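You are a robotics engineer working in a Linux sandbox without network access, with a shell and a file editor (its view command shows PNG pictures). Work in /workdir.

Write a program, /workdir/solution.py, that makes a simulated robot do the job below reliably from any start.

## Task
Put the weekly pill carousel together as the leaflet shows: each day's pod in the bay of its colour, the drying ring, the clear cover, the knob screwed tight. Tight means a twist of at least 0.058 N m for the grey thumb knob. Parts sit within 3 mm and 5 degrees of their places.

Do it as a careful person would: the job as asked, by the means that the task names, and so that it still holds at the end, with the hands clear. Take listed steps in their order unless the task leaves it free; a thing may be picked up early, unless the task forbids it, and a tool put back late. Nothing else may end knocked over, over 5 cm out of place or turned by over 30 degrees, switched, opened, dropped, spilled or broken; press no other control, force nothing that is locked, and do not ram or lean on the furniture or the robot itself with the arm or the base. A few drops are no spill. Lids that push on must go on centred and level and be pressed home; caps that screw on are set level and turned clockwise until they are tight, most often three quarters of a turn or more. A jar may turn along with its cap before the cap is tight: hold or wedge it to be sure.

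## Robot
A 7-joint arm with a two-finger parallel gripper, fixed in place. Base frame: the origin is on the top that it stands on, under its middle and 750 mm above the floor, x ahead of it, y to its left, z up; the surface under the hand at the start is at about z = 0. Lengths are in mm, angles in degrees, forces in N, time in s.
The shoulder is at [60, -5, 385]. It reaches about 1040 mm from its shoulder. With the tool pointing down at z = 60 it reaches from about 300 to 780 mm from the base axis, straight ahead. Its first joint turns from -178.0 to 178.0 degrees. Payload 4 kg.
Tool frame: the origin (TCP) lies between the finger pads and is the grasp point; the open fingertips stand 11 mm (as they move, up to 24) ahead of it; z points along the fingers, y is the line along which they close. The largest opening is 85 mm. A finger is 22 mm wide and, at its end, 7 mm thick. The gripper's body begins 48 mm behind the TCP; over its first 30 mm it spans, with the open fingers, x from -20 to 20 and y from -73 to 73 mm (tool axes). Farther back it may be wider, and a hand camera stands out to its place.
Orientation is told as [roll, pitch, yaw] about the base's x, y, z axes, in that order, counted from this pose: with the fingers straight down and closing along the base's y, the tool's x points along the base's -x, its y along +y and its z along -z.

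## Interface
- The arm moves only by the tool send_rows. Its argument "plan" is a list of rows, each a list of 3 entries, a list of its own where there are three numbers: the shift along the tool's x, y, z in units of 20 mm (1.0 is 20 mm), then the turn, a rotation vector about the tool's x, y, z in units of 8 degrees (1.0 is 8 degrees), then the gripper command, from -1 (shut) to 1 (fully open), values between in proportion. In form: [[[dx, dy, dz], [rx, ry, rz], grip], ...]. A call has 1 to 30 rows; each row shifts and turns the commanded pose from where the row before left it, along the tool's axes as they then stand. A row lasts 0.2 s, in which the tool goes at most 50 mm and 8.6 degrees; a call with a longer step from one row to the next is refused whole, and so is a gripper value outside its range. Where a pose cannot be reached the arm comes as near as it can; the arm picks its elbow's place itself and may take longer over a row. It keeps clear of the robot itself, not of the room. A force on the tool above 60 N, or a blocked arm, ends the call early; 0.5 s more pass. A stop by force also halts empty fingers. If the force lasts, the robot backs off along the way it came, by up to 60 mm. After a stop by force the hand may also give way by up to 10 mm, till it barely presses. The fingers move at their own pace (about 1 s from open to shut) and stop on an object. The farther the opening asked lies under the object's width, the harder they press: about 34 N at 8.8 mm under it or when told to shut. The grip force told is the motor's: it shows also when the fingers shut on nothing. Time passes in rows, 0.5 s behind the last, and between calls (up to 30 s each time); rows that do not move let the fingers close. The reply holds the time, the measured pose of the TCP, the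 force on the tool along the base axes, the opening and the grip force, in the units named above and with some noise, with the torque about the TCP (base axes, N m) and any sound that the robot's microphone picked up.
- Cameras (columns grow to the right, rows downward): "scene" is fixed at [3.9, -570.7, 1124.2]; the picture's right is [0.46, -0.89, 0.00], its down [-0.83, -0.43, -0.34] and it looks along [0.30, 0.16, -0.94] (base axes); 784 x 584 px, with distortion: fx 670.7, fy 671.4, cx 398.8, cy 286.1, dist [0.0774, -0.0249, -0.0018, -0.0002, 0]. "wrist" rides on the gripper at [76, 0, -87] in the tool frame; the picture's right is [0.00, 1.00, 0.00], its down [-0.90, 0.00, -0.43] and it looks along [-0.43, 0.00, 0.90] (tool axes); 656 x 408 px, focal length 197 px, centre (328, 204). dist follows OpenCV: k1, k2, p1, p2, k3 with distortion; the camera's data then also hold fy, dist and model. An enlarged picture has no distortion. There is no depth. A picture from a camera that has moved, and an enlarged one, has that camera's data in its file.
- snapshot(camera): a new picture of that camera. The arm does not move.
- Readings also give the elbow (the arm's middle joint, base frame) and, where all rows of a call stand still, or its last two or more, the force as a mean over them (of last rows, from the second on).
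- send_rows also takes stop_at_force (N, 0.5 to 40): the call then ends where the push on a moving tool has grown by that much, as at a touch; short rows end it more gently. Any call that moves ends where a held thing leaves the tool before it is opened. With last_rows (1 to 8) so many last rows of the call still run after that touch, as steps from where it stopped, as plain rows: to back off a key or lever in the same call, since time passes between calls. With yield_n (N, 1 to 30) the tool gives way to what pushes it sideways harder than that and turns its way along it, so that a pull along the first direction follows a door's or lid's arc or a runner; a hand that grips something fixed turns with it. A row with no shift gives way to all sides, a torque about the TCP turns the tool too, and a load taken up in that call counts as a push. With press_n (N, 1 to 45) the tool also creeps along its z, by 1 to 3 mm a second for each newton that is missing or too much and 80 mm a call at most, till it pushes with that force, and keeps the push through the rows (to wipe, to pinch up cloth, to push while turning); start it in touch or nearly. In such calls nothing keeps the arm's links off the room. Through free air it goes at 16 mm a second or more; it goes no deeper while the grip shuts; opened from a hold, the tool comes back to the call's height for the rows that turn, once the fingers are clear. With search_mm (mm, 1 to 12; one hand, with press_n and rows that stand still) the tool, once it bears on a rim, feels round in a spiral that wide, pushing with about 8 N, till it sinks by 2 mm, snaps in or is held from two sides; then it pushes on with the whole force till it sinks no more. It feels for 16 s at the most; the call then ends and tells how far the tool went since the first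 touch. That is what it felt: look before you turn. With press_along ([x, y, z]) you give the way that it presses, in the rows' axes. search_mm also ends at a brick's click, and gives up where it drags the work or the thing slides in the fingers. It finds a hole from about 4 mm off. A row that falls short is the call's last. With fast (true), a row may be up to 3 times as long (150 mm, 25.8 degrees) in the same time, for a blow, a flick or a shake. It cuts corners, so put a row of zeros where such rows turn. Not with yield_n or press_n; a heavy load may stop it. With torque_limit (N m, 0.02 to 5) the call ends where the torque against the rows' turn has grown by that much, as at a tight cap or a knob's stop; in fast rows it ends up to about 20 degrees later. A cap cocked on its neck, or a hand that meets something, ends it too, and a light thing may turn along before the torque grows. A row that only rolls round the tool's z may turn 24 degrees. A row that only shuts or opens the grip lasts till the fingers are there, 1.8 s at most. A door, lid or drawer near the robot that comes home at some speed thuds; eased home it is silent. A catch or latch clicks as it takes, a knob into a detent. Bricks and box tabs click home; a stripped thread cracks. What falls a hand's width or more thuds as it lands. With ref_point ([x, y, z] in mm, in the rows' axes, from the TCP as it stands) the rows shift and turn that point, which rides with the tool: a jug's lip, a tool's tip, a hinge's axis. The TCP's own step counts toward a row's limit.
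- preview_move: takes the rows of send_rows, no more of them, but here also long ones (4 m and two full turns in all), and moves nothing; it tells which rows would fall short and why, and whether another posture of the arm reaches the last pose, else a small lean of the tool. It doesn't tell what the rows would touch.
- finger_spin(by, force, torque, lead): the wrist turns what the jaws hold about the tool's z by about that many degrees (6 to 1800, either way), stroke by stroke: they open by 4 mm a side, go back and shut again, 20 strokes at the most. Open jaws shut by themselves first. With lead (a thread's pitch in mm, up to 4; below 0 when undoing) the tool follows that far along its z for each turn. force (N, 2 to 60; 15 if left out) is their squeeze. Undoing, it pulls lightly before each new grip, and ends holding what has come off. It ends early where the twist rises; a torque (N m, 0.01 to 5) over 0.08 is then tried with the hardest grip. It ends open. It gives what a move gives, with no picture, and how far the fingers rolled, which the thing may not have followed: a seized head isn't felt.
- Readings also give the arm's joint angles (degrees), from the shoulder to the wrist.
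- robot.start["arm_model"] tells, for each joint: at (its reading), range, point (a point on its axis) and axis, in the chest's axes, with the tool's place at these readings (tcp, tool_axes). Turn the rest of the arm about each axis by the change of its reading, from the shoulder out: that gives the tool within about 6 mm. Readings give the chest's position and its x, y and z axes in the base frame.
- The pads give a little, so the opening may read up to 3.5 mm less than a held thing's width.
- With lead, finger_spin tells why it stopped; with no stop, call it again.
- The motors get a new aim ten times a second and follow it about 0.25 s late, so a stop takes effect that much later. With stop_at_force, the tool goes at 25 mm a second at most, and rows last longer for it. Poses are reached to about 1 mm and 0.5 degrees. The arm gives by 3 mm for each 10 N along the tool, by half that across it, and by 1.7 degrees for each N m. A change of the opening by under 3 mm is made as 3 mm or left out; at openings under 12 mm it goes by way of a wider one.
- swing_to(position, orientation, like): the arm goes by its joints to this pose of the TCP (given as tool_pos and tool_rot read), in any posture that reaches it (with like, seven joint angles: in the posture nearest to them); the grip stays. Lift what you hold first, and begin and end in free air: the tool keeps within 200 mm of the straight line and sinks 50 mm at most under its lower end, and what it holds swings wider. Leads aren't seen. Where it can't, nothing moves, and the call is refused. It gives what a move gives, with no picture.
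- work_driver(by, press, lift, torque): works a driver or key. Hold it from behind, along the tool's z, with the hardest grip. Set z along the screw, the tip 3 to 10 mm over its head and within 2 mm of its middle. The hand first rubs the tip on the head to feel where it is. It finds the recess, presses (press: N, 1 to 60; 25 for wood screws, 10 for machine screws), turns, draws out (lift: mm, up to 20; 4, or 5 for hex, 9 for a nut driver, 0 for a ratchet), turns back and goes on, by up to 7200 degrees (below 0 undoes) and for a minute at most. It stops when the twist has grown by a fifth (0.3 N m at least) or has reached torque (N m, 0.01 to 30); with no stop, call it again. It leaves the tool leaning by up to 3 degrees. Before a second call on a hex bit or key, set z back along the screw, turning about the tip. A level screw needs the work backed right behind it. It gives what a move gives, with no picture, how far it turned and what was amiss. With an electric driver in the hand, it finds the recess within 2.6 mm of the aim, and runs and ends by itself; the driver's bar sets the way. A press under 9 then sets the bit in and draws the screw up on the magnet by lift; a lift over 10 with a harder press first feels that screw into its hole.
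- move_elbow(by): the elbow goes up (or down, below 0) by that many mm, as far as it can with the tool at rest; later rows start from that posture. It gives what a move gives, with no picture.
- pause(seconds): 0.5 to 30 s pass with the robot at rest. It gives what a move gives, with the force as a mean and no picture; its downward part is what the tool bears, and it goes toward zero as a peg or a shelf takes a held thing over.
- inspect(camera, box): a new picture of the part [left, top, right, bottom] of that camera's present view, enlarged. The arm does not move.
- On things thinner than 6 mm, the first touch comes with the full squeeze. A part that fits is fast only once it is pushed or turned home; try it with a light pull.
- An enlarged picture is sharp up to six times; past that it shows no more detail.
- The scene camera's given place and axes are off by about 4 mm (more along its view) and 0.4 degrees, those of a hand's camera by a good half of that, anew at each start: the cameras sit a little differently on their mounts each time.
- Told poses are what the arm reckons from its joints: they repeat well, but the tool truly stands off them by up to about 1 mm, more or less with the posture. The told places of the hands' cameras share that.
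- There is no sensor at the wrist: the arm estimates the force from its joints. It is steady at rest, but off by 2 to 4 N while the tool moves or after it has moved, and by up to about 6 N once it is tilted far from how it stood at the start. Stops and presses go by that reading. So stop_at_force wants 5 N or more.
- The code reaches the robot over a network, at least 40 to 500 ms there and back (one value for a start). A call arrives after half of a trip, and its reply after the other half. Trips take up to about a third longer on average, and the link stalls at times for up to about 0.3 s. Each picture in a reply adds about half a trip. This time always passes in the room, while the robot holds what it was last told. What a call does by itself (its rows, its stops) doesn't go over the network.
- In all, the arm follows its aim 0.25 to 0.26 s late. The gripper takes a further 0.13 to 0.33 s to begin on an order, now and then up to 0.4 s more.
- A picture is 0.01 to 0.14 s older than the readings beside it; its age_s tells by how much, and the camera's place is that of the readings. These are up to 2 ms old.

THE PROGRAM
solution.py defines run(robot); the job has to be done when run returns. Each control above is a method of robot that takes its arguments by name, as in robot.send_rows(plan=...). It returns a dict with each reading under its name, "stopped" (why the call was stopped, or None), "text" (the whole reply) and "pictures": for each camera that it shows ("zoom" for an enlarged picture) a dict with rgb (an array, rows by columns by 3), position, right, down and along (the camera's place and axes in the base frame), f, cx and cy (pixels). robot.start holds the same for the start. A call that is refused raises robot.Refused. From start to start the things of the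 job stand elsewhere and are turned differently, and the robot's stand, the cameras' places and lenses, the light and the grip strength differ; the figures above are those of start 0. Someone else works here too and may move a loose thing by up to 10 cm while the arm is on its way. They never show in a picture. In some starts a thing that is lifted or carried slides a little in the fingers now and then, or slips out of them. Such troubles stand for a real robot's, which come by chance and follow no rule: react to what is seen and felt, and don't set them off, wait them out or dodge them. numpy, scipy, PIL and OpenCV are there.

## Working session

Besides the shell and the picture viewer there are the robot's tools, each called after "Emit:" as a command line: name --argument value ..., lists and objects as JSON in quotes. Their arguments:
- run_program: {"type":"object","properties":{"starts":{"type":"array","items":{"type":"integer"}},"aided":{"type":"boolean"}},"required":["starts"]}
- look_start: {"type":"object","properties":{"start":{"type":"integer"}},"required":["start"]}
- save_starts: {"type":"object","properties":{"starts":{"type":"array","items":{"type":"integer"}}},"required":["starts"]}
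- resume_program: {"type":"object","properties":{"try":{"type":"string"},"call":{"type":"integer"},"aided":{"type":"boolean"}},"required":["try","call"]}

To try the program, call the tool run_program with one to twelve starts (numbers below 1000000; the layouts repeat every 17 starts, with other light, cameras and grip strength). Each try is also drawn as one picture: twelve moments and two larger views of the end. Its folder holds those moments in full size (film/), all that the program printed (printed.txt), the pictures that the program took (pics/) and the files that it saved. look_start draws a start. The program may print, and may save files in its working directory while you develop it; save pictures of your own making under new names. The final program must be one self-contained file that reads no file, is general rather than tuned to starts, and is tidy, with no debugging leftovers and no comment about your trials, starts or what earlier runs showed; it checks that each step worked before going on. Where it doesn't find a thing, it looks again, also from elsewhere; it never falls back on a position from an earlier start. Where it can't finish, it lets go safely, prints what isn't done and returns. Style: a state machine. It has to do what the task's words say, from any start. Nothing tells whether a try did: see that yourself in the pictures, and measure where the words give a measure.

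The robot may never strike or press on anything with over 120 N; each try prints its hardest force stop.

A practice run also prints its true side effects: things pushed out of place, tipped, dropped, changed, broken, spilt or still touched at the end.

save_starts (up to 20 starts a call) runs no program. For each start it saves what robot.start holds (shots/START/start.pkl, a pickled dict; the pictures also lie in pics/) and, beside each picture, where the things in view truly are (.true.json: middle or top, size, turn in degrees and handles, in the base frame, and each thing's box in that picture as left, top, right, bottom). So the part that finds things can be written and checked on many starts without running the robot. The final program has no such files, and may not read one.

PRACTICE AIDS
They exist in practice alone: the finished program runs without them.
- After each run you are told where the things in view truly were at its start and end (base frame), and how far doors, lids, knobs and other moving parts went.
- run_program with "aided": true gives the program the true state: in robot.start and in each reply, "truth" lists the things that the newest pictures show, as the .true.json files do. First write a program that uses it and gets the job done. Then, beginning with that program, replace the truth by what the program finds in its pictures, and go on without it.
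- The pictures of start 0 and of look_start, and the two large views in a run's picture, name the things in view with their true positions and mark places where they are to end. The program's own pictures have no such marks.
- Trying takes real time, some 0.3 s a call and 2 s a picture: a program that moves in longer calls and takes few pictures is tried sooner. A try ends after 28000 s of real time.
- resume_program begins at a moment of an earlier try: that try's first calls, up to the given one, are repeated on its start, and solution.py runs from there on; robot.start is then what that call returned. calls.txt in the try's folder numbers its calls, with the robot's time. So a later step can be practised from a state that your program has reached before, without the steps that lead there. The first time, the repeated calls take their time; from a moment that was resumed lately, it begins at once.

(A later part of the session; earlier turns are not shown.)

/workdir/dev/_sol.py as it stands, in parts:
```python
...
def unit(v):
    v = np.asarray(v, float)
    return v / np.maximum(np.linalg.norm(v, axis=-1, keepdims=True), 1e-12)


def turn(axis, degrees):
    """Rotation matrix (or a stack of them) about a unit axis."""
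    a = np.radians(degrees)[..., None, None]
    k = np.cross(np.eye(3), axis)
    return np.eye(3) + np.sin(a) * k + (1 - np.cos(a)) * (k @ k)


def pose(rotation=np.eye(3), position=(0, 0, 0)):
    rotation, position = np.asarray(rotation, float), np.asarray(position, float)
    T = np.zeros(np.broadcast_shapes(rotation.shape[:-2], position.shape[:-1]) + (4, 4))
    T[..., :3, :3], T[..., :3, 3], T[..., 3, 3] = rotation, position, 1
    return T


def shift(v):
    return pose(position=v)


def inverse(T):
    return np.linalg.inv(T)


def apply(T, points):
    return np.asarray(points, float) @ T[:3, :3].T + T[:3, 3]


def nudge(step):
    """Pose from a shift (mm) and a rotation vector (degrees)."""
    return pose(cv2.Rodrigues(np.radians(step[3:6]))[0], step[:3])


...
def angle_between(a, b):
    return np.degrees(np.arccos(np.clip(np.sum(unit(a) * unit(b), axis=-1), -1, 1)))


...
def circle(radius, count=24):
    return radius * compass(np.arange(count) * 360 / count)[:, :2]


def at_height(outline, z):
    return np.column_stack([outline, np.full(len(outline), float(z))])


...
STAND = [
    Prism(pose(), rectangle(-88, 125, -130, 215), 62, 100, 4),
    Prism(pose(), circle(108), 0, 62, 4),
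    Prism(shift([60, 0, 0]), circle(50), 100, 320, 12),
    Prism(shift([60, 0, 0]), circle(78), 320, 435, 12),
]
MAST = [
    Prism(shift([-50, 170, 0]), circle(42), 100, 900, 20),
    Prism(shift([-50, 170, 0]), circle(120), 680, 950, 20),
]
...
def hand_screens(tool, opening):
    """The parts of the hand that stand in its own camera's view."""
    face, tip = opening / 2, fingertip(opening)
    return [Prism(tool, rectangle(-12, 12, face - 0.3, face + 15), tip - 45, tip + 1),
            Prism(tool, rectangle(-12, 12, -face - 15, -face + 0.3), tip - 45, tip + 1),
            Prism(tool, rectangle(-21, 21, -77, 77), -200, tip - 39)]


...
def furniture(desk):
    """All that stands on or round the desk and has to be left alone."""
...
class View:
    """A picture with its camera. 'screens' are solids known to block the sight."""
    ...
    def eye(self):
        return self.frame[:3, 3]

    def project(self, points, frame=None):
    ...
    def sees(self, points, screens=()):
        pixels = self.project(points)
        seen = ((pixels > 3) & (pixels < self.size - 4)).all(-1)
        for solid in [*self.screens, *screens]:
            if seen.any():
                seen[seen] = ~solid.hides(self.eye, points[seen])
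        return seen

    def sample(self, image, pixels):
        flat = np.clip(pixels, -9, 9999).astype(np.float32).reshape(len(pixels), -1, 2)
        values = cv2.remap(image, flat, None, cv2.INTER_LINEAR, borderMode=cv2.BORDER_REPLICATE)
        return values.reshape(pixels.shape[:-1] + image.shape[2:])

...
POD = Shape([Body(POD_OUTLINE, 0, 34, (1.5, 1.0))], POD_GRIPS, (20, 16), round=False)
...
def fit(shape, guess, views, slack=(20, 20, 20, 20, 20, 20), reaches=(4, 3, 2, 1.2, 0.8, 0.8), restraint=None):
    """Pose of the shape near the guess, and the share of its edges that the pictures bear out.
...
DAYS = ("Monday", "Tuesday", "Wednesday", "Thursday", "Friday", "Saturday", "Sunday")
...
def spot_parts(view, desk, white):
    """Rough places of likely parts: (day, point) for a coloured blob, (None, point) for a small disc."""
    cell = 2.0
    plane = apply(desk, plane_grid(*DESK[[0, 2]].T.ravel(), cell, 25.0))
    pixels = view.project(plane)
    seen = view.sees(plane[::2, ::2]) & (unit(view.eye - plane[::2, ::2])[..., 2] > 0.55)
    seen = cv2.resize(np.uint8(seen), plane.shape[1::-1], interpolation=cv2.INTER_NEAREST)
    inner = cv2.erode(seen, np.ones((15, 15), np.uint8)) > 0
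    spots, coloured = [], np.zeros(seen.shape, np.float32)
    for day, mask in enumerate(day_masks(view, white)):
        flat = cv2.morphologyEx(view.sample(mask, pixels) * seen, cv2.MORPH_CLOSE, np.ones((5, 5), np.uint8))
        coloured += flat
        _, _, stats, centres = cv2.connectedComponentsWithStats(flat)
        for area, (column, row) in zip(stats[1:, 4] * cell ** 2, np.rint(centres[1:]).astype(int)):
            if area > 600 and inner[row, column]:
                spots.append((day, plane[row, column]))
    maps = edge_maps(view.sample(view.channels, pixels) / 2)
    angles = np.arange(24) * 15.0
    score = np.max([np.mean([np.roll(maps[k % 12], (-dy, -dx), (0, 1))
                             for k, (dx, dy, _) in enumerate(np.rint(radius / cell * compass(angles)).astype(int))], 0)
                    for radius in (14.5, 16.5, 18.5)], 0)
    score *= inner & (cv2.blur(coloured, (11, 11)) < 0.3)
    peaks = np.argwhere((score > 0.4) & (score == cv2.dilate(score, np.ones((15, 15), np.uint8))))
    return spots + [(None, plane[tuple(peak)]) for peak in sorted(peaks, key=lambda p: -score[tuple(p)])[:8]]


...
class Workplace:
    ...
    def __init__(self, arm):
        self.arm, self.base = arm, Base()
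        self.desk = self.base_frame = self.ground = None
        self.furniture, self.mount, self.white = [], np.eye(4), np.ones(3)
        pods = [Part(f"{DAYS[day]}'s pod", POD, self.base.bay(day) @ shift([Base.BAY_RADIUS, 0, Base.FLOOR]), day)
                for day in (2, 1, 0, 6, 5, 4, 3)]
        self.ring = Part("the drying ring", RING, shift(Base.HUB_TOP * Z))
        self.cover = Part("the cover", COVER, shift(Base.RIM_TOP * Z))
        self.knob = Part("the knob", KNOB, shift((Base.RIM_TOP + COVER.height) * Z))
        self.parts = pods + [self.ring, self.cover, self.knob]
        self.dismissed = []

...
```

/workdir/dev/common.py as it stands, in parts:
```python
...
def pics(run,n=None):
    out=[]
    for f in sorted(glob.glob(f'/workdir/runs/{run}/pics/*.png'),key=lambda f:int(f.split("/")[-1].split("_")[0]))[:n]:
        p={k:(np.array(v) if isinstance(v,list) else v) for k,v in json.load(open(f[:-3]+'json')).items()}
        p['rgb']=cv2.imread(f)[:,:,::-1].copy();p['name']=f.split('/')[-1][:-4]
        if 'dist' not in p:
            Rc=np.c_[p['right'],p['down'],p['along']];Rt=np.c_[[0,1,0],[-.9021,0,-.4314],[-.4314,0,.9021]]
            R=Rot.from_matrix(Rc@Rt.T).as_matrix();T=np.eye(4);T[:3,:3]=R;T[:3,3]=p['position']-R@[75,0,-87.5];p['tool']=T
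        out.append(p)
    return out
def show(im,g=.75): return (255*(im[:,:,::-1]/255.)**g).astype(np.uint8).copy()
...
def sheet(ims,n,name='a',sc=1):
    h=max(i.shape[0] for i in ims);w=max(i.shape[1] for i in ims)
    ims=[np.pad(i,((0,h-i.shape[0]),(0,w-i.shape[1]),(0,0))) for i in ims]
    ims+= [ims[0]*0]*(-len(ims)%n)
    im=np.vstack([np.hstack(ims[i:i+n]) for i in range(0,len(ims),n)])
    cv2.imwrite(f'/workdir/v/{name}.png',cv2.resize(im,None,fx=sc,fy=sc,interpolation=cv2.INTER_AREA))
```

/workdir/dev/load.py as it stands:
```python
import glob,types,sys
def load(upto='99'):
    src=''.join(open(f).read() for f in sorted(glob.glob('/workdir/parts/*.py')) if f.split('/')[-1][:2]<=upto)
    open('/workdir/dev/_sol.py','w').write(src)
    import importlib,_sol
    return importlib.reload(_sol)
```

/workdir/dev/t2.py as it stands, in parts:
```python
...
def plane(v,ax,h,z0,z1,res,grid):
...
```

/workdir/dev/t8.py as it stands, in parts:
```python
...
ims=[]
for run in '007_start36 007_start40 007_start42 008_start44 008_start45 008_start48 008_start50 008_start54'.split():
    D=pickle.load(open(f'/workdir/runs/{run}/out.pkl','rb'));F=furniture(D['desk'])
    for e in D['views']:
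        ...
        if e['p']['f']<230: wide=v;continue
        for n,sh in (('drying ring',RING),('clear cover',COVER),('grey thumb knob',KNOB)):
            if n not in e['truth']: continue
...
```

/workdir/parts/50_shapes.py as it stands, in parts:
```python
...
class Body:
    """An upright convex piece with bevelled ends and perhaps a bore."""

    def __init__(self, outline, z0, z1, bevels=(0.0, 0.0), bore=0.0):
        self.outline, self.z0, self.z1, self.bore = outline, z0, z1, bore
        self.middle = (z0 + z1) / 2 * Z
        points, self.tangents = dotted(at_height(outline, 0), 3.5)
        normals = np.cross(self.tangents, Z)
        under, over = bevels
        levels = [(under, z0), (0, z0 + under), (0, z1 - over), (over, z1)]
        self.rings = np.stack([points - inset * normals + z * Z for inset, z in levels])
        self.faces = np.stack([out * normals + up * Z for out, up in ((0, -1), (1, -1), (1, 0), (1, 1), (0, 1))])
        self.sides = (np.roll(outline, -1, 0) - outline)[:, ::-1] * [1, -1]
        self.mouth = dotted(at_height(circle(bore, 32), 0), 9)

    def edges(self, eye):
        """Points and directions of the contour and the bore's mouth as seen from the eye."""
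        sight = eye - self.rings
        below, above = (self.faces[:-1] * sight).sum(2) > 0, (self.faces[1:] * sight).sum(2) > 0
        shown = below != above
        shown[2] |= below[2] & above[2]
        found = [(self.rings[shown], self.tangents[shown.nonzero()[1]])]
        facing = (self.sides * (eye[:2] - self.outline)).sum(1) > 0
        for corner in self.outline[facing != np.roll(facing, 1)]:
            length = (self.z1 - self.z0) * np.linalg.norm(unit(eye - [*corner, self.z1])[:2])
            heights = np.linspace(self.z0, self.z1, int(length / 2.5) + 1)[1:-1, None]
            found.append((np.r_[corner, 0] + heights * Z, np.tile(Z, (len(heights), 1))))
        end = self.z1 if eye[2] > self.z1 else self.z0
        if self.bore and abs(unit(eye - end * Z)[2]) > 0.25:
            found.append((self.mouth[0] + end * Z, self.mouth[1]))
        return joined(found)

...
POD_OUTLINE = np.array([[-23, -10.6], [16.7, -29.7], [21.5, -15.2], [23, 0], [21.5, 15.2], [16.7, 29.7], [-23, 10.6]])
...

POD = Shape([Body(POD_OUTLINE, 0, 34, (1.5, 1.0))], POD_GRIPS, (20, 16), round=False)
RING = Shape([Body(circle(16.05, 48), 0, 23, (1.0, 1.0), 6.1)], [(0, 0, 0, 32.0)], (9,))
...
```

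```bash
cd /workdir/dev && cat > t7.py <<'E'
from common import *
from load import load
S=load();globals().update(vars(S))
import time,inspect
exec(inspect.getsource(S.spot_parts).replace("(None, plane[tuple(peak)])","(-float(score[tuple(peak)]), plane[tuple(peak)])"))
TT={};FF=[];PF=[]
for run in '007_start36 007_start40 007_start42 008_start44 008_start45 008_start48 008_start50 008_start54'.split():
    D=pickle.load(open(f'/workdir/runs/{run}/out.pkl','rb'));F=furniture(D['desk'])
    for e in [e for e in D['views'] if e['p']['f']<230][-5:]:
        tr={**D['views'][-1]['truth'],**e['truth']}
        v=View(e['p'],D['mount'],hand_screens(e['T'],e['w'])+STAND+MAST+F)
        C={}
        for n,t in tr.items():
            c=np.array(t['centre'])+(14.5*Z if n=='clear cover' else 0);C[n]=c+(v.eye-c)*(25-c[2])/(v.eye[2]-c[2])
        sp=[(d,p) for d,p in spot_parts(v,D['desk'],D['white']) if np.linalg.norm(p[:2]-D['base'][:2,3])>90]
        for d,p in sp:
            if d>=0 and np.linalg.norm(C[DAYS[d].lower()+' pod']-p)>30: PF.append((run,DAYS[d],p.astype(int)))
        sp=[(d,p) for d,p in sp if d<0 and not any(np.linalg.norm(C[n]-p)<38 for n in C if n.endswith('pod'))]
        used=set()
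        for n in ('drying ring','clear cover','grey thumb knob'):
            if v.sees(C[n]+at_height(circle(25,8),0)).all() and unit(v.eye-C[n])[2]>.6:
                m=[(i,-d) for i,(d,p) in enumerate(sp) if np.linalg.norm(p-C[n])<20];used|={i for i,_ in m}
                TT.setdefault(n,[]).append(f"{m[0][1]:.2f}#{m[0][0]}" if m else f"miss{angle_between(v.eye-C[n],Z):.0f}")
        FF+=[-d for i,(d,p) in enumerate(sp) if i not in used]
for n in TT: print(n,' '.join(TT[n]))
print(np.sort(FF)[::-1]);print(PF)
E
python3 t7.py
```

```text
drying ring 0.91#0 0.98#0 0.94#0 0.93#0 0.95#0 0.93#1 0.97#0 0.73#2 0.75#1 0.96#0 0.97#0
clear cover 0.79#2 0.92#0 0.93#0 0.82#1 0.92#0 0.77#1 0.95#0 0.80#0 0.89#0 0.97#0 0.85#0 0.95#0 0.75#1 0.89#0 0.85#0
grey thumb knob 0.86#1 0.69#1 0.74#0 0.73#1 0.92#0 0.82#1 0.68#1 0.82#1 0.73#2 0.76#1 0.88#1 0.78#0 0.81#0 0.94#0
[0.95 0.73 0.7  0.66 0.61 0.58 0.58 0.53 0.53 0.48 0.47 0.47 0.47 0.47 0.46 0.46 0.46 0.46 0.46 0.46 0.45 0.45 0.45 0.45 0.45 0.45 0.45 0.45 0.44 0.44 0.44 0.44 0.44
 0.44 0.44 0.44 0.44 0.44 0.44 0.44 0.43 0.43 0.43 0.43 0.43 0.43 0.43 0.43 0.43 0.43 0.43 0.43 0.43 0.43 0.42 0.42 0.42 0.42 0.42 0.42 0.42 0.42 0.42 0.42 0.42 0.42
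 0.42 0.42 0.42 0.41 0.41 0.41 0.41 0.41 0.41 0.41 0.41 0.41 0.41 0.41 0.41 0.41 0.41 0.41 0.41 0.41 0.41 0.41 0.41 0.41 0.41 0.41 0.41 0.41 0.4  0.4  0.4  0.4  0.4
 0.4  0.4  0.4 ]
[]
```

Emit:
run_program --starts '[42]' --aided true

```text
start 42: the program ran to its end; ended at 385 s after 340 calls; force stops 0; side effects: none; picture: runs/009_start42/film.png
truly, at the start (base frame, mm): pill carousel base middle [491.0, 401.0, 40.0], turned -25.0 degrees; monday pod middle [333.0, 507.0, 17.0], turned -17.0 degrees; tuesday pod middle [496.0, 235.0, 17.0], turned -160.0 degrees; wednesday pod middle [501.0, 135.0, 17.0], turned -5.0 degrees; thursday pod middle [357.0, 123.0, 17.0], turned -123.0 degrees; friday pod middle [176.0, 128.0, 17.0], turned 17.0 degrees; saturday pod middle [289.0, 399.0, 26.0], turned -20.0 degrees; sunday pod middle [103.0, 442.0, 22.0], turned -34.0 degrees; drying ring middle [689.0, 30.0, 12.0], turned 162.0 degrees; clear cover middle [750.0, 411.0, 31.0], turned 9.0 degrees; grey thumb knob middle [584.0, 231.0, 9.0], turned -40.0 degrees; pod board middle [214.0, 348.0, 5.0], turned -4.0 degrees; upper organiser drawer middle [248.0, 660.0, 67.0], slid to 0.0 (shut 0.0, open 130.0); desk organiser middle [330.0, 663.0, 55.0], turned 0.0 degrees; lower organiser drawer middle [248.0, 659.0, 17.0], slid to 1.5 (shut 0.0, open 130.0); carousel leaflet middle [680.0, 628.0, 134.0], turned 0.0 degrees
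truly, at the end (base frame, mm): pill carousel base middle [491.0, 401.0, 40.0], turned -25.0 degrees; monday pod middle [333.0, 507.0, 17.0], turned -17.0 degrees; tuesday pod middle [442.0, 390.0, 31.0], turned -167.0 degrees; wednesday pod middle [452.0, 432.0, 31.0], turned 142.0 degrees; friday pod middle [176.0, 128.0, 17.0], turned 17.0 degrees; saturday pod middle [289.0, 399.0, 26.0], turned -20.0 degrees; sunday pod middle [103.0, 442.0, 22.0], turned -34.0 degrees; drying ring middle [689.0, 30.0, 12.0], turned 162.0 degrees; grey thumb knob middle [584.0, 231.0, 9.0], turned -40.0 degrees; desk organiser middle [330.0, 663.0, 55.0], turned 0.0 degrees; upper organiser drawer middle [248.0, 660.0, 67.0], slid to 0.0 (shut 0.0, open 130.0); lower organiser drawer middle [248.0, 659.0, 17.0], slid to 1.5 (shut 0.0, open 130.0); pod board middle [214.0, 348.0, 5.0], turned -4.0 degrees; clear tape middle [64.0, 296.0, 9.0]; carousel leaflet middle [680.0, 628.0, 134.0], turned 0.0 degrees; white plastic pouch middle [-2.0, 296.0, 6.0]
truly, parts that move: upper organiser drawer slides from 0 (shut) to 130 (open) mm: 0 at the start, 0 to 0 on the way, 0 at the end; lower organiser drawer slides from 0 (shut) to 130 (open) mm: 1.5 at the start, 1.5 to 1.5 on the way, 1.5 at the end
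Not done: Monday's pod, Sunday's pod, Saturday's pod, Friday's pod, Thursday's pod, the drying ring, the cover, the knob
```

```bash
cd /workdir && head -95 runs/009_start42/log.txt | cut -c1-230
```

```text
[0s cpu0 #0] find_desk  w85.3
    desk True [333.6 660.3] -0.1 q0.75/98 pic4
[20s cpu5 #6] find_base  w85.3
    base (array([492.9, 398.5,  -0.4]), -25.6) q1.00/4 pic8 true[491.0, 401.0]-25.0
    base (array([492.7, 399.1,   1. ]), -25.6) q0.89/4 pic10 true[491.0, 401.0]-25.0
    base (array([489.8, 398.4,  -1. ]), -25.6) q0.84/4 pic12 true[491.0, 401.0]-25.0
    base (array([488.7, 400.3,  -1.3]), -25.6) q0.84/4 pic14 true[491.0, 401.0]-25.0
    base (array([490.6, 402.5,  -1.6]), -25.6) q0.88/4 pic16 true[491.0, 401.0]-25.0
    calibrate True [-1.4 -1.7 -0.6] [-2.3 -1.7 -2. ]/10 white[ 99.1  99.4 101.5]
[50s cpu13 #23] find_parts  w85.3
    examine [465.9 355.   25. ] -> Monday's pod c[456.4 358.   63. ] yaw-115 tilt1.0 ERR[ 123.4 -149.    46. ] tyaw-17.0 ttilt0 0.92 q0.92/15 pic18
    examine [336.3 505.3  25. ] -> Monday's pod c[333.  506.6  16.9] yaw-17 tilt0.1 ERR[ 0.  -0.4 -0.1] tyaw-17.0 ttilt0 0.99 q0.99/5 pic19
    examine [493.6 235.   25. ] -> Tuesday's pod c[496.3 234.2  17.2] yaw-160 tilt0.4 ERR[ 0.3 -0.8  0.2] tyaw-160.0 ttilt0 0.99 q0.99/5 pic20
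    examine [503.4 138.9  25. ] -> Wednesday's pod c[501.4 134.6  16.9] yaw-5 tilt0.4 ERR[ 0.4 -0.4 -0.1] tyaw-5.0 ttilt0 0.99 q0.99/5 pic21
    examine [488.2 451.   25. ] -> Thursday's pod c[484.2 446.7  33.1] yaw91 tilt4.9 ERR[127.2 323.7  16.1] tyaw-123.0 ttilt0 0.86 q0.86/15 pic22
    examine [528.1 430.9  25. ] -> Friday's pod c[523.3 430.9  27. ] yaw41 tilt6.9 ERR[347.3 302.9  10. ] tyaw17.0 ttilt0 0.84 q0.84/15 pic23
    examine [288.  399.4  25. ] -> Saturday's pod c[288.7 398.4  25.1] yaw-20 tilt0.1 ERR[-0.3 -0.6 -0.9] tyaw-20.0 ttilt0 1.00 q1.00/5 pic24
    examine [509.9 354.9  25. ] -> Sunday's pod c[507.3 354.9  25.3] yaw-65 tilt5.7 ERR[404.3 -87.1   3.3] tyaw-34.0 ttilt14 0.89 q0.89/15 pic25
    examine [579.6 232.8  25. ] -> the knob c[584.4 230.7   9.7] yaw1 tilt2.9 ERR[ 0.4 -0.3  0.7] tyaw-40.0 ttilt0 0.91 q0.91/16 pic26
    examine [687.2  30.5  25. ] -> the drying ring c[689.7  28.7  11.5] yaw2 tilt0.2 ERR[ 0.7 -1.3 -0.5] tyaw162.0 ttilt0 0.98 q0.98/16 pic27
    examine [355.4 121.3  25. ] -> Thursday's pod c[356.9 123.3  16.9] yaw-123 tilt0.0 ERR[-0.1  0.3 -0.1] tyaw-123.0 ttilt0 0.99 q0.99/5 pic29
    examine [183.4 129.7  25. ] -> Friday's pod c[176.2 128.3  16.8] yaw18 tilt0.4 ERR[ 0.2  0.3 -0.2] tyaw17.0 ttilt0 0.99 q0.99/5 pic30
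    examine [102.1 441.9  25. ] -> Sunday's pod c[103.4 441.3  22.2] yaw-34 tilt14.1 ERR[ 0.4 -0.7  0.2] tyaw-34.0 ttilt14 1.00 q1.00/5 pic32
    examine [750.1 410.4  25. ] -> the cover c[749.4 410.7  27.9] yaw-0 tilt0.2 ERR[-0.6 -0.3 -3.1] tyaw9.0 ttilt0 0.95 q0.95/16 pic34
[73s cpu22 #46] next_part  w85.3
[73s cpu22 #46] measure Wednesday's pod w85.3
    examine [501.4 134.6  16.9] -> Wednesday's pod c[501.1 135.3  16.6] yaw-5 tilt0.6 ERR[ 0.1  0.3 -0.4] tyaw-5.0 ttilt0 1.00 q1.00/5 pic36
    examine [501.1 135.3  16.6] -> Wednesday's pod c[502.7 136.7  20.4] yaw-2 tilt8.4 ERR[1.7 1.7 3.4] tyaw-5.0 ttilt0 0.81 q0.81/5 pic38
    measure True c[500.9 135.   16.4] yaw-5 tilt0.4 ERR[-0.1 -0.  -0.6] tyaw-5.0 ttilt0 q0.99/2 pic38
[81s cpu24 #53] approach Wednesday's pod w85.3
    confirm True q1.00/1 pic40
    hold w46.0 asmTrue tilt15 open68.0 cost28 q[  9.  45.   5. 109. -39.  29. -66.]
[91s cpu25 #58] grasp Wednesday's pod w68.3
    #59 send_rows {'stop_at_force': 8.0} pos[500.7, 131.7, 44.5] F[-2.4, 0.8, 2.4] M[-0.21, -0.38, -0.06] w68.3 STOP None
    confirm True q1.00/1 pic42
[98s cpu25 #63] carry Wednesday's pod w45.6
    in_hand True c[500.6 132.1  67.7] yaw-6 tilt0.8 ERR[-0.4  0.1  0.7] tyaw-5.0 ttilt3 hold[-0.2 -1.2 44.4] 14.0 q0.93/1 pic44
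[104s cpu25 #67] line_up Wednesday's pod w45.6
    in_hand True c[451.9 432.   80.4] yaw141 tilt0.1 ERR[-0.1 -0.   0.4] tyaw142.0 ttilt2 hold[ 0.1 -0.8 44.6] 14.3 q0.93/1 pic46
    base (array([491.1, 400.6,  -0.6]), -25.5) q0.87/2 pic47 true[491.0, 401.0]-25.0
    in_hand True c[452.  432.   74.5] yaw141 tilt0.1 ERR[0.  0.  0.5] tyaw142.0 ttilt2 hold[-0.1 -0.7 44.4] 14.3 q0.91/1 pic49
    base (array([490.9, 400.7,  -0.4]), -25.5) q0.86/2 pic50 true[491.0, 401.0]-25.0
[105s cpu25 #74] insert Wednesday's pod w45.6
    #75 send_rows {'stop_at_force': 8.0} pos[452.3, 432.4, 59.9] F[-0.9, -1.0, 4.2] M[0.25, -0.25, 0.16] w45.6 STOP None
[112s cpu25 #77] check Wednesday's pod w52.4
    base (array([491. , 400.5,  -0.5]), -25.5) q0.95/2 pic52 true[491.0, 401.0]-25.0
    base (array([490.7, 400. ,  -0.4]), -25.4) q0.83/2 pic55 true[491.0, 401.0]-25.0
    in_place (array([ 0.5, -1. ,  0.3]), array([-3.5, -1.5,  0.3])) q0.88/1 pic56 [452.0, 432.0, 31.0] 0
[120s cpu27 #86] next_part Wednesday's pod w85.3
[120s cpu27 #86] measure Tuesday's pod w85.3
    examine [496.3 234.2  17.2] -> Tuesday's pod c[495.7 234.4  17. ] yaw-160 tilt0.4 ERR[-0.3 -0.6  0. ] tyaw-160.0 ttilt0 1.00 q1.00/5 pic58
    examine [495.7 234.4  17. ] -> Tuesday's pod c[496.8 234.5  17.9] yaw-160 tilt2.0 ERR[ 0.8 -0.5  0.9] tyaw-160.0 ttilt0 0.96 q0.96/5 pic60
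    measure True c[496.  233.7  16. ] yaw-160 tilt2.3 ERR[-0.  -1.3 -1. ] tyaw-160.0 ttilt0 q0.94/2 pic60
[127s cpu29 #93] approach Tuesday's pod w85.3
    confirm True q0.92/1 pic62
    hold w46.0 asmTrue tilt0 open68.0 cost1 q[27. 48.  0. 97. -4. 35. 87.]
[134s cpu29 #97] grasp Tuesday's pod w68.3
    #98 send_rows {'stop_at_force': 8.0} pos[496.9, 232.3, 41.3] F[0.0, 0.1, 3.6] M[-0.21, -0.07, 0.16] w68.3 STOP None
    confirm True q0.91/1 pic64
[141s cpu29 #102] carry Tuesday's pod w45.6
    in_hand True c[496.3 234.6  68.9] yaw-160 tilt2.1 ERR[-0.7 -0.4  1.9] tyaw-160.0 ttilt0 hold[ 0.2  1.4 40. ] 0.2 q0.98/1 pic66
[143s cpu30 #105] line_up Tuesday's pod w45.6
    in_hand True c[441.3 389.   81.3] yaw-167 tilt0.1 ERR[-0.7  0.   1.3] tyaw-166.0 ttilt2 hold[ 0.2  1.9 39.5] 0.4 q0.98/1 pic68
    base (array([490.8, 400.6,  -0.2]), -25.5) q0.86/2 pic69 true[491.0, 401.0]-25.0
    in_hand True c[441.7 389.2  74.6] yaw-167 tilt0.2 ERR[-0.3  0.2  1.6] tyaw-166.0 ttilt2 hold[ 0.2  2.4 39.4] 0.3 q0.93/1 pic71
    base (array([490.9, 400.8,   0.1]), -25.5) q0.84/2 pic72 true[491.0, 401.0]-25.0
[145s cpu30 #112] insert Tuesday's pod w45.6
[145s cpu30 #112] carry Tuesday's pod w45.6
    in_hand True c[441.8 389.4  75.1] yaw-167 tilt0.2 ERR[-0.2  0.4  2.1] tyaw-166.0 ttilt2 hold[ 0.3  2.6 38.9] 0.4 q0.93/1 pic74
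[147s cpu30 #115] set_aside Tuesday's pod w45.6
    #116 send_rows {'stop_at_force': 8.0} pos[395.7, 255.2, 42.5] F[-0.8, -0.3, 3.0] M[0.05, 0.0, 0.1] w45.6 STOP stopped in row 13: the force on the tool changed by as much as was asked; the commanded pose now lies on the row's l
[153s cpu30 #118] measure Tuesday's pod w52.4
    examine [395.2 257.8  20.6] -> Tuesday's pod c[395.6 256.8  17.2] yaw-160 tilt0.4 ERR[-0.4 -0.2  0.2] tyaw-160.0 ttilt0 0.99 q0.99/5 pic76
    examine [395.6 256.8  17.2] -> Tuesday's pod c[395.8 257.1  17. ] yaw-159 tilt0.3 ERR[-0.2  0.1  0. ] tyaw-160.0 ttilt0 1.00 q1.00/5 pic78
    measure True c[395.7 256.9  17.2] yaw-160 tilt0.2 ERR[-0.3 -0.1  0.2] tyaw-160.0 ttilt0 q0.99/2 pic78
[160s cpu32 #125] approach Tuesday's pod w85.3
    confirm True q1.00/1 pic80
    hold w46.0 asmTrue tilt0 open68.0 cost0 q[ 37.  43.  -0. 111.   0.  26.  73.]
[165s cpu33 #129] grasp Tuesday's pod w68.3
    #130 send_rows {'stop_at_force': 8.0} pos[395.7, 257.0, 42.8] F[-0.7, 0.6, 2.9] M[-0.26, -0.18, 0.04] w68.3 STOP None
    confirm True q1.00/1 pic82
[172s cpu33 #134] carry Tuesday's pod w45.6
    in_hand True c[395.8 257.3  67.5] yaw-160 tilt0.7 ERR[-0.2  0.3  0.5] tyaw-160.0 ttilt0 hold[ 0.1  0.4 42.6] 0.4 q0.98/1 pic84
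[175s cpu33 #137] line_up Tuesday's pod w45.6
    in_hand True c[442.  389.5  81.5] yaw-167 tilt0.2 ERR[ 0.  -0.5  0.5] tyaw-167.0 ttilt1 hold[ 0.3  0.4 41.8] 0.3 q0.95/1 pic86
    base (array([490.8, 400.6,  -0.2]), -25.5) q0.83/2 pic87 true[491.0, 401.0]-25.0
    in_hand True c[441.9 389.4  73.8] yaw-167 tilt0.2 ERR[-0.1  0.4 -0.2] tyaw-167.0 ttilt1 hold[ 0.3  0.2 42.7] 0.4 q0.98/1 pic89
    base (array([490.8, 400.8,  -0.2]), -25.5) q0.84/2 pic90 true[491.0, 401.0]-25.0
[176s cpu33 #144] insert Tuesday's pod w45.6
    #145 send_rows {'stop_at_force': 8.0} pos[441.6, 388.9, 60.4] F[-2.1, 0.6, 2.6] M[-0.18, -0.26, 0.18] w45.6 STOP None
[182s cpu33 #147] check Tuesday's pod w52.4
    base (array([490.5, 400.7,  -0.1]), -25.5) q0.93/2 pic92 true[491.0, 401.0]-25.0
    base (array([491. , 400.8,  -0.6]), -25.3) q0.98/2 pic95 true[491.0, 401.0]-25.0
    in_place (array([ 0.6, -0.7,  0.1]), array([-0.2, -0.2, -0.1])) q0.98/1 pic96 [442.0, 390.0, 31.0] 0
[189s cpu35 #156] next_part Tuesday's pod w85.3
```

```bash
cd /workdir && sed -n '96,135p' runs/009_start42/log.txt | cut -c1-200; grep -c . runs/009_start42/log.txt; ls runs/009_start42/pics | sed -n '1,14p' | tr '\n' ' '; cat > dev/pv.py <<'E'
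import sys
from common import *
run=sys.argv[1];fs=sorted(glob.glob(f'/workdir/runs/{run}/pics/*.png'),key=lambda f:int(f.split('/')[-1].split('_')[0]))[1:]
ims=[]
for n in sys.argv[2:]:
    im=cv2.imread(fs[int(n)]);k=min(440/im.shape[1],330/im.shape[0]);im=cv2.resize(show(im[:,:,::-1]),None,fx=k,fy=k,interpolation=cv2.INTER_AREA);cv2.putText(im,n,(2,14),0,.5,(0,255,255));ims.append(im)
sheet(ims,min(3,len(ims)))
E
cd dev; python3 pv.py 009_start42 38 70 71 72 53 56
```

```text
[189s cpu35 #156] measure Monday's pod w85.3
    examine [333.  506.6  16.9] -> Monday's pod c[332.9 506.3  17. ] yaw-17 tilt0.2 ERR[-0.1 -0.7  0. ] tyaw-17.0 ttilt0 1.00 q1.00/5 pic98
    examine [332.9 506.3  17. ] -> Monday's pod c[333.1 506.3  17.2] yaw-17 tilt0.4 ERR[ 0.1 -0.7  0.2] tyaw-17.0 ttilt0 0.99 q0.99/5 pic100
    measure True c[333.  506.3  17.1] yaw-17 tilt0.4 ERR[ 0.  -0.7  0.1] tyaw-17.0 ttilt0 q0.99/2 pic100
[196s cpu37 #163] approach Monday's pod w85.3
    confirm True q1.00/1 pic102
    hold w46.0 asmTrue tilt0 open68.0 cost0 q[62. 56. -0. 77.  0. 47. 11.]
[201s cpu38 #167] grasp Monday's pod w68.3
    #168 send_rows {'stop_at_force': 8.0} pos[332.9, 505.8, 41.8] F[-1.2, -0.5, 3.9] M[0.14, -0.11, 0.16] w68.3 STOP None
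    confirm False q0.24/1 pic104
[206s cpu38 #171] measure Monday's pod w68.3
    examine [333.  506.3  17.1] -> Monday's pod c[333.2 506.2  17.2] yaw-17 tilt0.4 ERR[ 0.2 -0.8  0.2] tyaw-17.0 ttilt0 1.00 q1.00/5 pic106
    examine [333.2 506.2  17.2] -> Monday's pod c[333.1 506.5  17. ] yaw-17 tilt0.3 ERR[ 0.1 -0.5 -0. ] tyaw-17.0 ttilt0 1.00 q1.00/5 pic108
    measure True c[333.2 506.4  17.2] yaw-17 tilt0.4 ERR[ 0.2 -0.6  0.2] tyaw-17.0 ttilt0 q1.00/2 pic108
[212s cpu40 #178] approach Monday's pod w85.3
    confirm True q1.00/1 pic110
    hold w46.0 asmTrue tilt0 open68.0 cost0 q[61. 56. -0. 77. -0. 47. 11.]
[217s cpu40 #182] grasp Monday's pod w68.3
    #183 send_rows {'stop_at_force': 8.0} pos[333.2, 506.1, 41.9] F[-1.5, -0.1, 4.1] M[0.01, -0.13, 0.12] w68.3 STOP None
    confirm False q0.00/1 pic112
[222s cpu40 #186] measure Monday's pod w68.3
    examine [310.2 467.4  25. ] -> the knob c[301.3 438.3  22. ] yaw4 tilt51.0 ERR[-282.7  207.3   13. ] tyaw-40.0 ttilt0 0.82 q0.82/32 pic114
    examine [333.2 506.4  17.2] -> Monday's pod c[333.1 506.4  17.1] yaw-17 tilt0.3 ERR[ 0.1 -0.6  0.1] tyaw-17.0 ttilt0 1.00 q1.00/5 pic115
    examine [333.1 506.4  17.1] -> Monday's pod c[333.1 506.9  17. ] yaw-17 tilt0.3 ERR[ 0.1 -0.1 -0. ] tyaw-17.0 ttilt0 1.00 q1.00/5 pic117
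    measure True c[333.2 506.7  17.4] yaw-17 tilt0.3 ERR[ 0.2 -0.3  0.4] tyaw-17.0 ttilt0 q1.00/2 pic117
[229s cpu43 #194] approach Monday's pod w85.3
    confirm True q1.00/1 pic119
    hold w46.0 asmTrue tilt0 open68.0 cost0 q[61. 56. -0. 77. -0. 47. 11.]
[234s cpu44 #198] grasp Monday's pod w68.3
    #199 send_rows {'stop_at_force': 8.0} pos[332.8, 506.6, 42.9] F[-0.2, 0.1, 2.7] M[0.0, -0.03, 0.05] w68.3 STOP None
    confirm False q0.32/1 pic121
[239s cpu44 #202] measure Monday's pod w68.3
    examine [333.2 506.7  17.4] -> Monday's pod c[333.2 506.5  17.1] yaw-17 tilt0.4 ERR[ 0.2 -0.5  0.1] tyaw-17.0 ttilt0 1.00 q1.00/5 pic123
    examine [333.2 506.5  17.1] -> Monday's pod c[333.4 506.5  16.9] yaw-17 tilt0.2 ERR[ 0.4 -0.5 -0.1] tyaw-17.0 ttilt0 1.00 q1.00/5 pic125
    measure True c[333.2 506.4  16.7] yaw-17 tilt0.4 ERR[ 0.2 -0.6 -0.3] tyaw-17.0 ttilt0 q1.00/2 pic125
[245s cpu46 #209] approach Monday's pod w85.3
    confirm True q1.00/1 pic127
    hold w46.0 asmTrue tilt0 open68.0 cost1 q[61. 56. -0. 77. -0. 47. 11.]
[250s cpu47 #213] grasp Monday's pod w68.3
    #214 send_rows {'stop_at_force': 8.0} pos[333.0, 506.3, 42.1] F[-0.9, -0.2, 2.8] M[0.0, -0.03, 0.09] w68.3 STOP None
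220
000_scene.json 000_scene.png 000_wrist.json 000_wrist.png 001_wrist.json 001_wrist.png 004_wrist.json 004_wrist.png 007_wrist.json 007_wrist.png 008_scene.json 008_scene.png 009_wrist.json 009_wrist.png 
```

View /workdir/v/a.png

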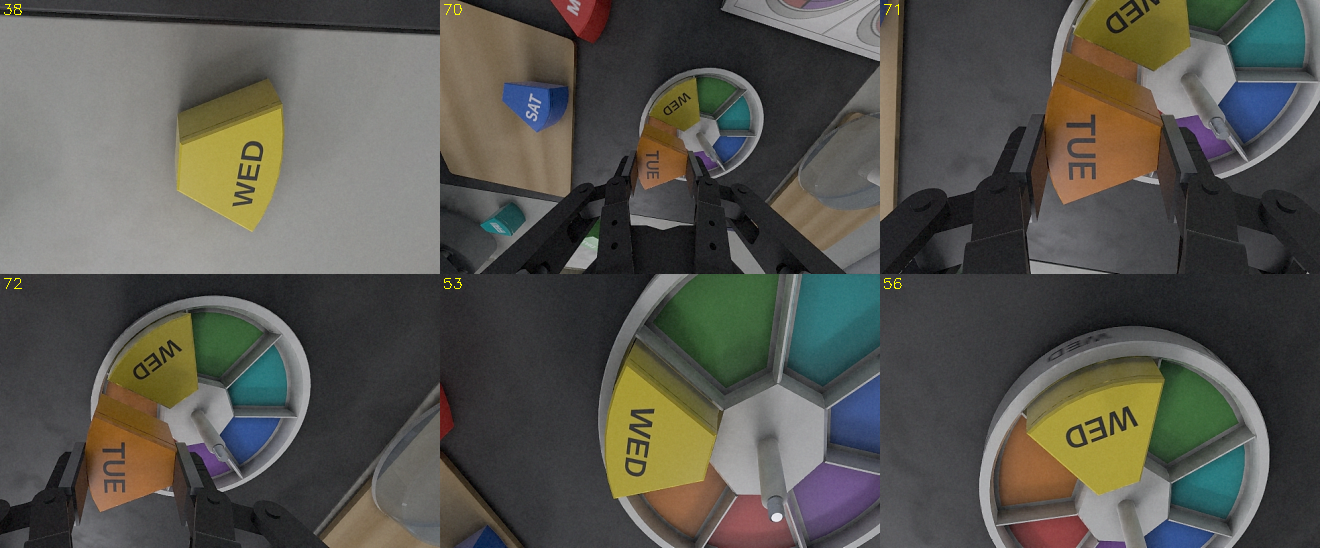

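```bash
cd /workdir/dev; python3 pv.py 009_start42 102 104 114
```

```text
(no output)
```

View /workdir/v/a.png

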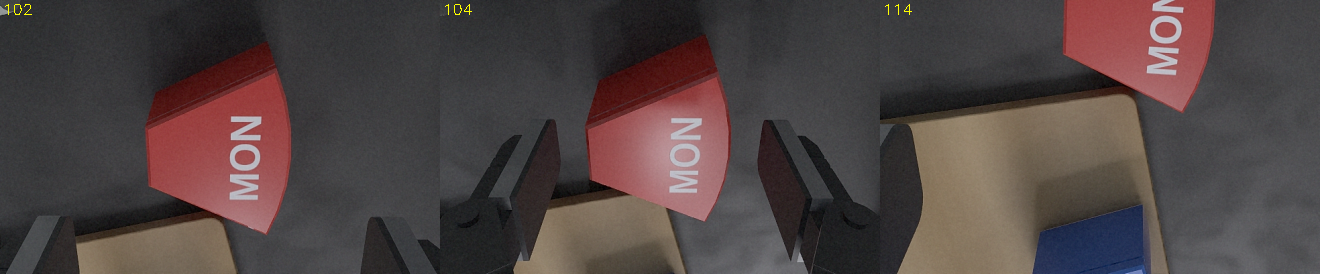

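```bash
cd /workdir/dev; cat >> common.py <<'E'
def pic(run,n):
    f=sorted(glob.glob(f'/workdir/runs/{run}/pics/*.png'),key=lambda f:int(f.split('/')[-1].split('_')[0]))[1+n]
    p={k:(np.array(v) if isinstance(v,list) else v) for k,v in json.load(open(f[:-3]+'json')).items()}
    p['rgb']=cv2.imread(f)[:,:,::-1].copy()
    Rc=np.c_[p['right'],p['down'],p['along']];Rt=np.c_[[0,1,0],[-.9021,0,-.4314],[-.4314,0,.9021]]
    R=Rot.from_matrix(Rc@Rt.T).as_matrix();T=np.eye(4);T[:3,:3]=R;T[:3,3]=p['position']-R@[75,0,-87.5];p['tool']=T
    return p
def state(run,k=-1): return pickle.load(open(sorted(glob.glob(f'/workdir/runs/{run}/state*.pkl'),key=lambda f:int(f.split('state')[-1][:-4]))[k],'rb'))
E
python3 - <<'E'
from common import *
from load import load
globals().update(vars(load()))
run='009_start42';S=state(run);ims=[]
for n,c,yaw in ((104,[333.1,506.4],-17),(38,[501,135.1],-4.8),(64,[496,234.4],-159.7)):
    v=View(pic(run,n),S['mount']);f=fit(POD,pose(turn(Z,yaw),c+[0]),[v],(5,5,.01,.01,.01,5))[0]
    e=apply(inverse(f),v.eye);sg=np.sign(e[1])
    a,b=np.array([-23,10.6*sg,0]),np.array([16.7,29.7*sg,0])
    zs=np.arange(42,-8,-.125);P=a+np.linspace(-.1,1.1,400)[None,:,None]*(b-a)+zs[:,None,None]*Z
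    im=show(v.sample(v.rgb,v.project(P)),.6)
    for z in range(-5,41,5): i=int((42-z)*8);im[i,:12]=255;cv2.putText(im,str(z),(14,i+4),0,.4,(255,255,255))
    ims.append(im);pr=v.sample(v.channels,v.project(P))[:,80:320].mean(1);g=np.linalg.norm(np.gradient(pr,axis=0),axis=1)*8
    print(n,e.round(),[(float(zs[i]),round(float(g[i]),2)) for i in range(4,len(g)-4) if g[i]==g[i-4:i+5].max() and g[i]>.12])
sheet(ims,3)
E
```

```text
104 [ -1.  76. 129.] []
38 [-34.  83. 207.] []
64 [  0. -71. 132.] [(11.75, 0.32), (9.875, 0.32), (6.625, 0.32), (4.625, 0.32), (1.5, 0.32), (0.5, 0.32), (-2.625, 0.32), (-5.375, 0.32)]
```

View /workdir/v/a.png

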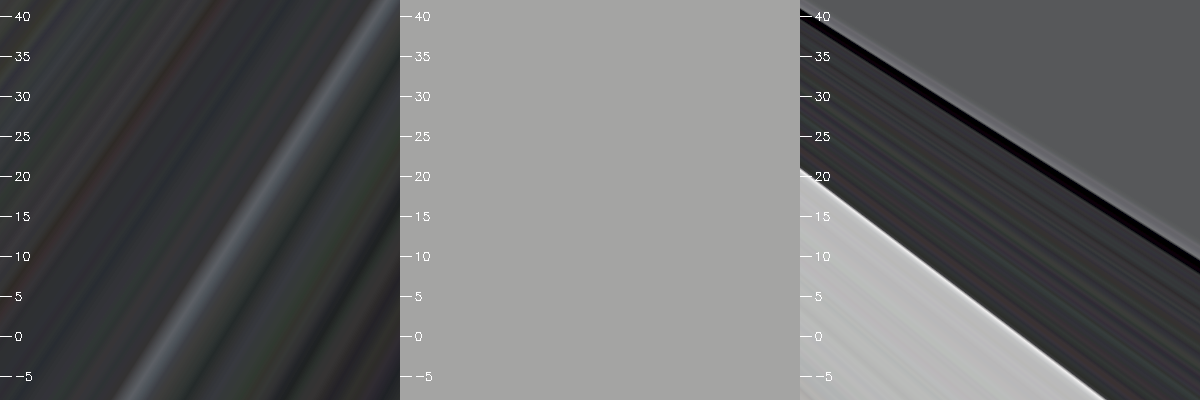

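```bash
cd /workdir/dev; python3 - <<'E'
from common import *
from load import load
globals().update(vars(load()))
run='009_start42';S=state(run);ims=[]
for n,c,yaw in ((104,[333.1,506.4],-17),(38,[501,135.1],-4.8),(64,[496,234.4],-159.7),(42,[501,135.1],-4.8)):
    v=View(pic(run,n),S['mount']);f=fit(POD,pose(turn(Z,yaw),c+[0]),[v],(5,5,.01,.01,.01,5))[0]
    e=apply(inverse(f),v.eye);sg=np.sign(e[1])
    a,b=np.array([-23,10.6*sg,0]),np.array([16.7,29.7*sg,0])
    zs=np.arange(42,-8,-.125);P=apply(f,a+np.linspace(-.1,1.1,300)[None,:,None]*(b-a)+zs[:,None,None]*Z)
    im=show(v.sample(v.rgb,v.project(P)),.6)
    for z in range(-5,41,5): i=int((42-z)*8);im[i,:12]=255;cv2.putText(im,str(z),(14,i+4),0,.4,(255,255,255))
    ims.append(im);pr=v.sample(v.channels,v.project(P))[:,60:240].mean(1);g=np.linalg.norm(np.gradient(pr,axis=0),axis=1)*8
    print(n,e.round(),[(float(zs[i]),round(float(g[i]),2)) for i in range(4,len(g)-4) if g[i]==g[i-4:i+5].max() and g[i]>.12])
sheet(ims,4)
E
```

```text
104 [ -1.  76. 129.] [(39.375, 0.14), (37.75, 0.14), (35.75, 2.13), (32.75, 1.41), (29.75, 1.04), (28.5, 1.01), (1.875, 0.9)]
38 [-34.  83. 207.] [(36.25, 1.4), (32.75, 0.8), (29.75, 0.56), (28.375, 0.53), (2.0, 0.95), (-2.375, 0.14), (-6.5, 0.14)]
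64 [  0. -71. 132.] [(36.0, 1.22), (32.75, 1.49), (29.75, 0.85), (28.375, 0.86), (1.75, 1.37)]
42 [  2. -99. 110.] [(34.875, 2.93), (32.75, 2.3), (29.5, 1.53), (28.625, 1.55), (1.75, 1.92)]
```

View /workdir/v/a.png

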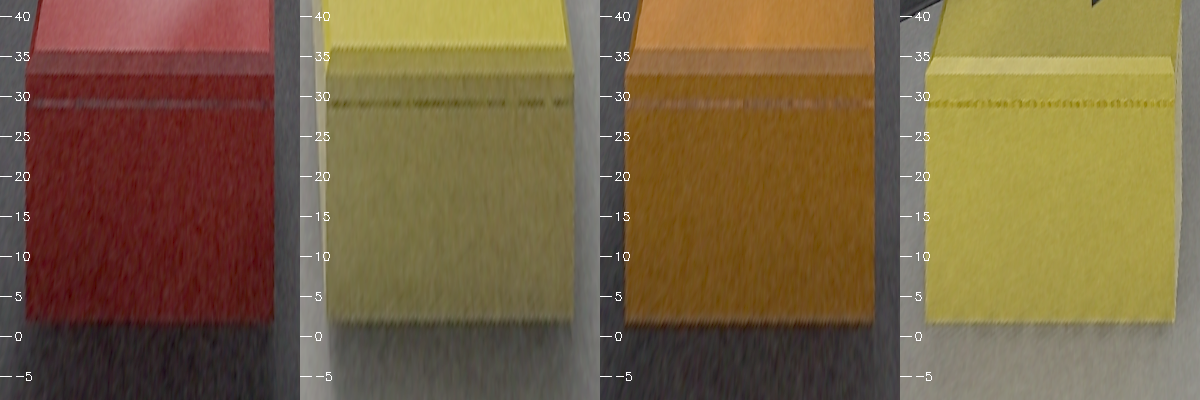

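```bash
cd /workdir; python3 - <<'E'
s=open('parts/50_shapes.py').read()
s=s.replace('''with bevelled ends and perhaps a bore."""

    def __init__(self, outline, z0, z1, bevels=(0.0, 0.0), bore=0.0):''','''with bevelled ends, perhaps with a bore and with seams round it."""

    def __init__(self, outline, z0, z1, bevels=(0.0, 0.0), bore=0.0, seams=()):''')
s=s.replace('''        levels = [(under, z0), (0, z0 + under), (0, z1 - over), (over, z1)]
''','''        levels = [(under, z0), (0, z0 + under), *((0, z) for z in seams), (0, z1 - over), (over, z1)]
        slopes = [(0, -1), (1, -1), *[(1, 0)] * (len(seams) + 1), (1, 1), (0, 1)]
''')
s=s.replace("for out, up in ((0, -1), (1, -1), (1, 0), (1, 1), (0, 1))])","for out, up in slopes])")
s=s.replace("shown[2] |= below[2] & above[2]","shown[2:] |= below[2:] & above[2:]").replace("the top's crease and","the creases and")
s=s.replace("Body(POD_OUTLINE, 0, 34, (1.5, 1.0))","Body(POD_OUTLINE, 0, 34, (1.8, 1.15), seams=(29.1,))")
open('parts/50_shapes.py','w').write(s)
E
cd dev; cat > t9.py <<'E'
from common import *
from load import load
globals().update(vars(load()))
run='009_start42';S=state(run);rng=np.random.default_rng(0)
for n,c,yaw,w in ((38,[501,135.1,17],-5,85),(60,[496,234.5,17],-160,85),(66,[497,235,67],-160,45.6),(68,[442,389,80],-166,45.6),(71,[442,389,73],-166,45.6),(44,[501,132,67],-5,45.6),(49,[452,432,74],142,45.6)):
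    p=pic(run,n);v=View(p,S['mount'],hand_screens(p['tool'],w));T=pose(turn(Z,yaw),c);o=[]
    for k in range(8):
        f,q=fit(POD,T@nudge(rng.normal(0,1.5,6))@shift(-POD.middle),[v],reaches=(2.5,2,1.5,1,.8,.8))
        o.append(f"{(apply(f,POD.middle)-c)[2]:.1f}/{angle_between(f[:3,2],Z):.1f}/{q:.2f}")
    print(n,' '.join(o))
E
python3 t9.py; python3 t8.py | awk -F'|' '{print $1,$5, ($1~/ring/?$2:($1~/over/?$3:$4))}' | sort -k3,3 | cut -c1-90
```

```text
38 0.6/4.6/0.76 0.5/0.7/0.83 -8.4/1.8/0.54 0.1/0.6/0.80 0.6/1.0/0.80 0.0/0.5/0.80 0.6/4.6/0.76 0.0/0.5/0.80
60 -5.5/1.7/0.63 2.0/2.2/0.77 1.0/0.7/0.81 -0.7/3.7/0.74 0.8/1.8/0.80 0.7/2.1/0.80 2.0/2.1/0.77 0.7/2.0/0.80
66 0.5/0.5/0.92 0.5/0.5/0.92 6.3/4.1/0.73 0.5/0.5/0.92 1.2/2.4/0.90 1.4/6.3/0.86 1.3/2.4/0.91 -9.8/3.0/0.74
68 -0.3/2.4/0.92 -0.3/2.4/0.92 0.6/0.7/0.89 0.6/0.7/0.89 -0.4/4.3/0.77 -0.3/2.4/0.92 -0.3/2.4/0.92 1.9/6.1/0.80
71 0.3/2.3/0.92 1.1/0.6/0.86 1.1/0.6/0.88 1.3/4.1/0.77 -0.2/4.8/0.72 0.3/2.3/0.92 0.3/2.3/0.92 -12.0/7.7/0.60
44 -0.9/7.7/0.71 -1.0/7.7/0.72 -0.1/3.1/0.95 0.3/4.0/0.69 -0.1/3.1/0.95 -3.8/9.7/0.60 -0.1/3.1/0.95 -0.8/6.0/0.85
49 0.0/2.9/0.97 0.0/2.9/0.97 -0.6/6.9/0.77 0.0/2.9/0.97 0.0/2.9/0.96 0.0/2.9/0.96 -0.0/2.9/0.97 0.0/2.9/0.96Traceback (most recent call last):
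  File "/workdir/dev/t8.py", line 19, in <module>
    f,q=search(k,v,v.channels/2,cc,22)
        ~~~~~~^^^^^^^^^^^^^^^^^^^^^^^^
  File "/workdir/dev/_sol.py", line 857, in search
    guesses = likely_poses(shape.handle, view, view.channels / 2, centre, rotations, leeway, 5)
  File "/workdir/dev/_sol.py", line 673, in likely_poses
    shrink = min(1.0, 0.9 / view.scale(centre))
ValueError: The truth value of an array with more than one element is ambiguous. Use a.any() or a.all()
```

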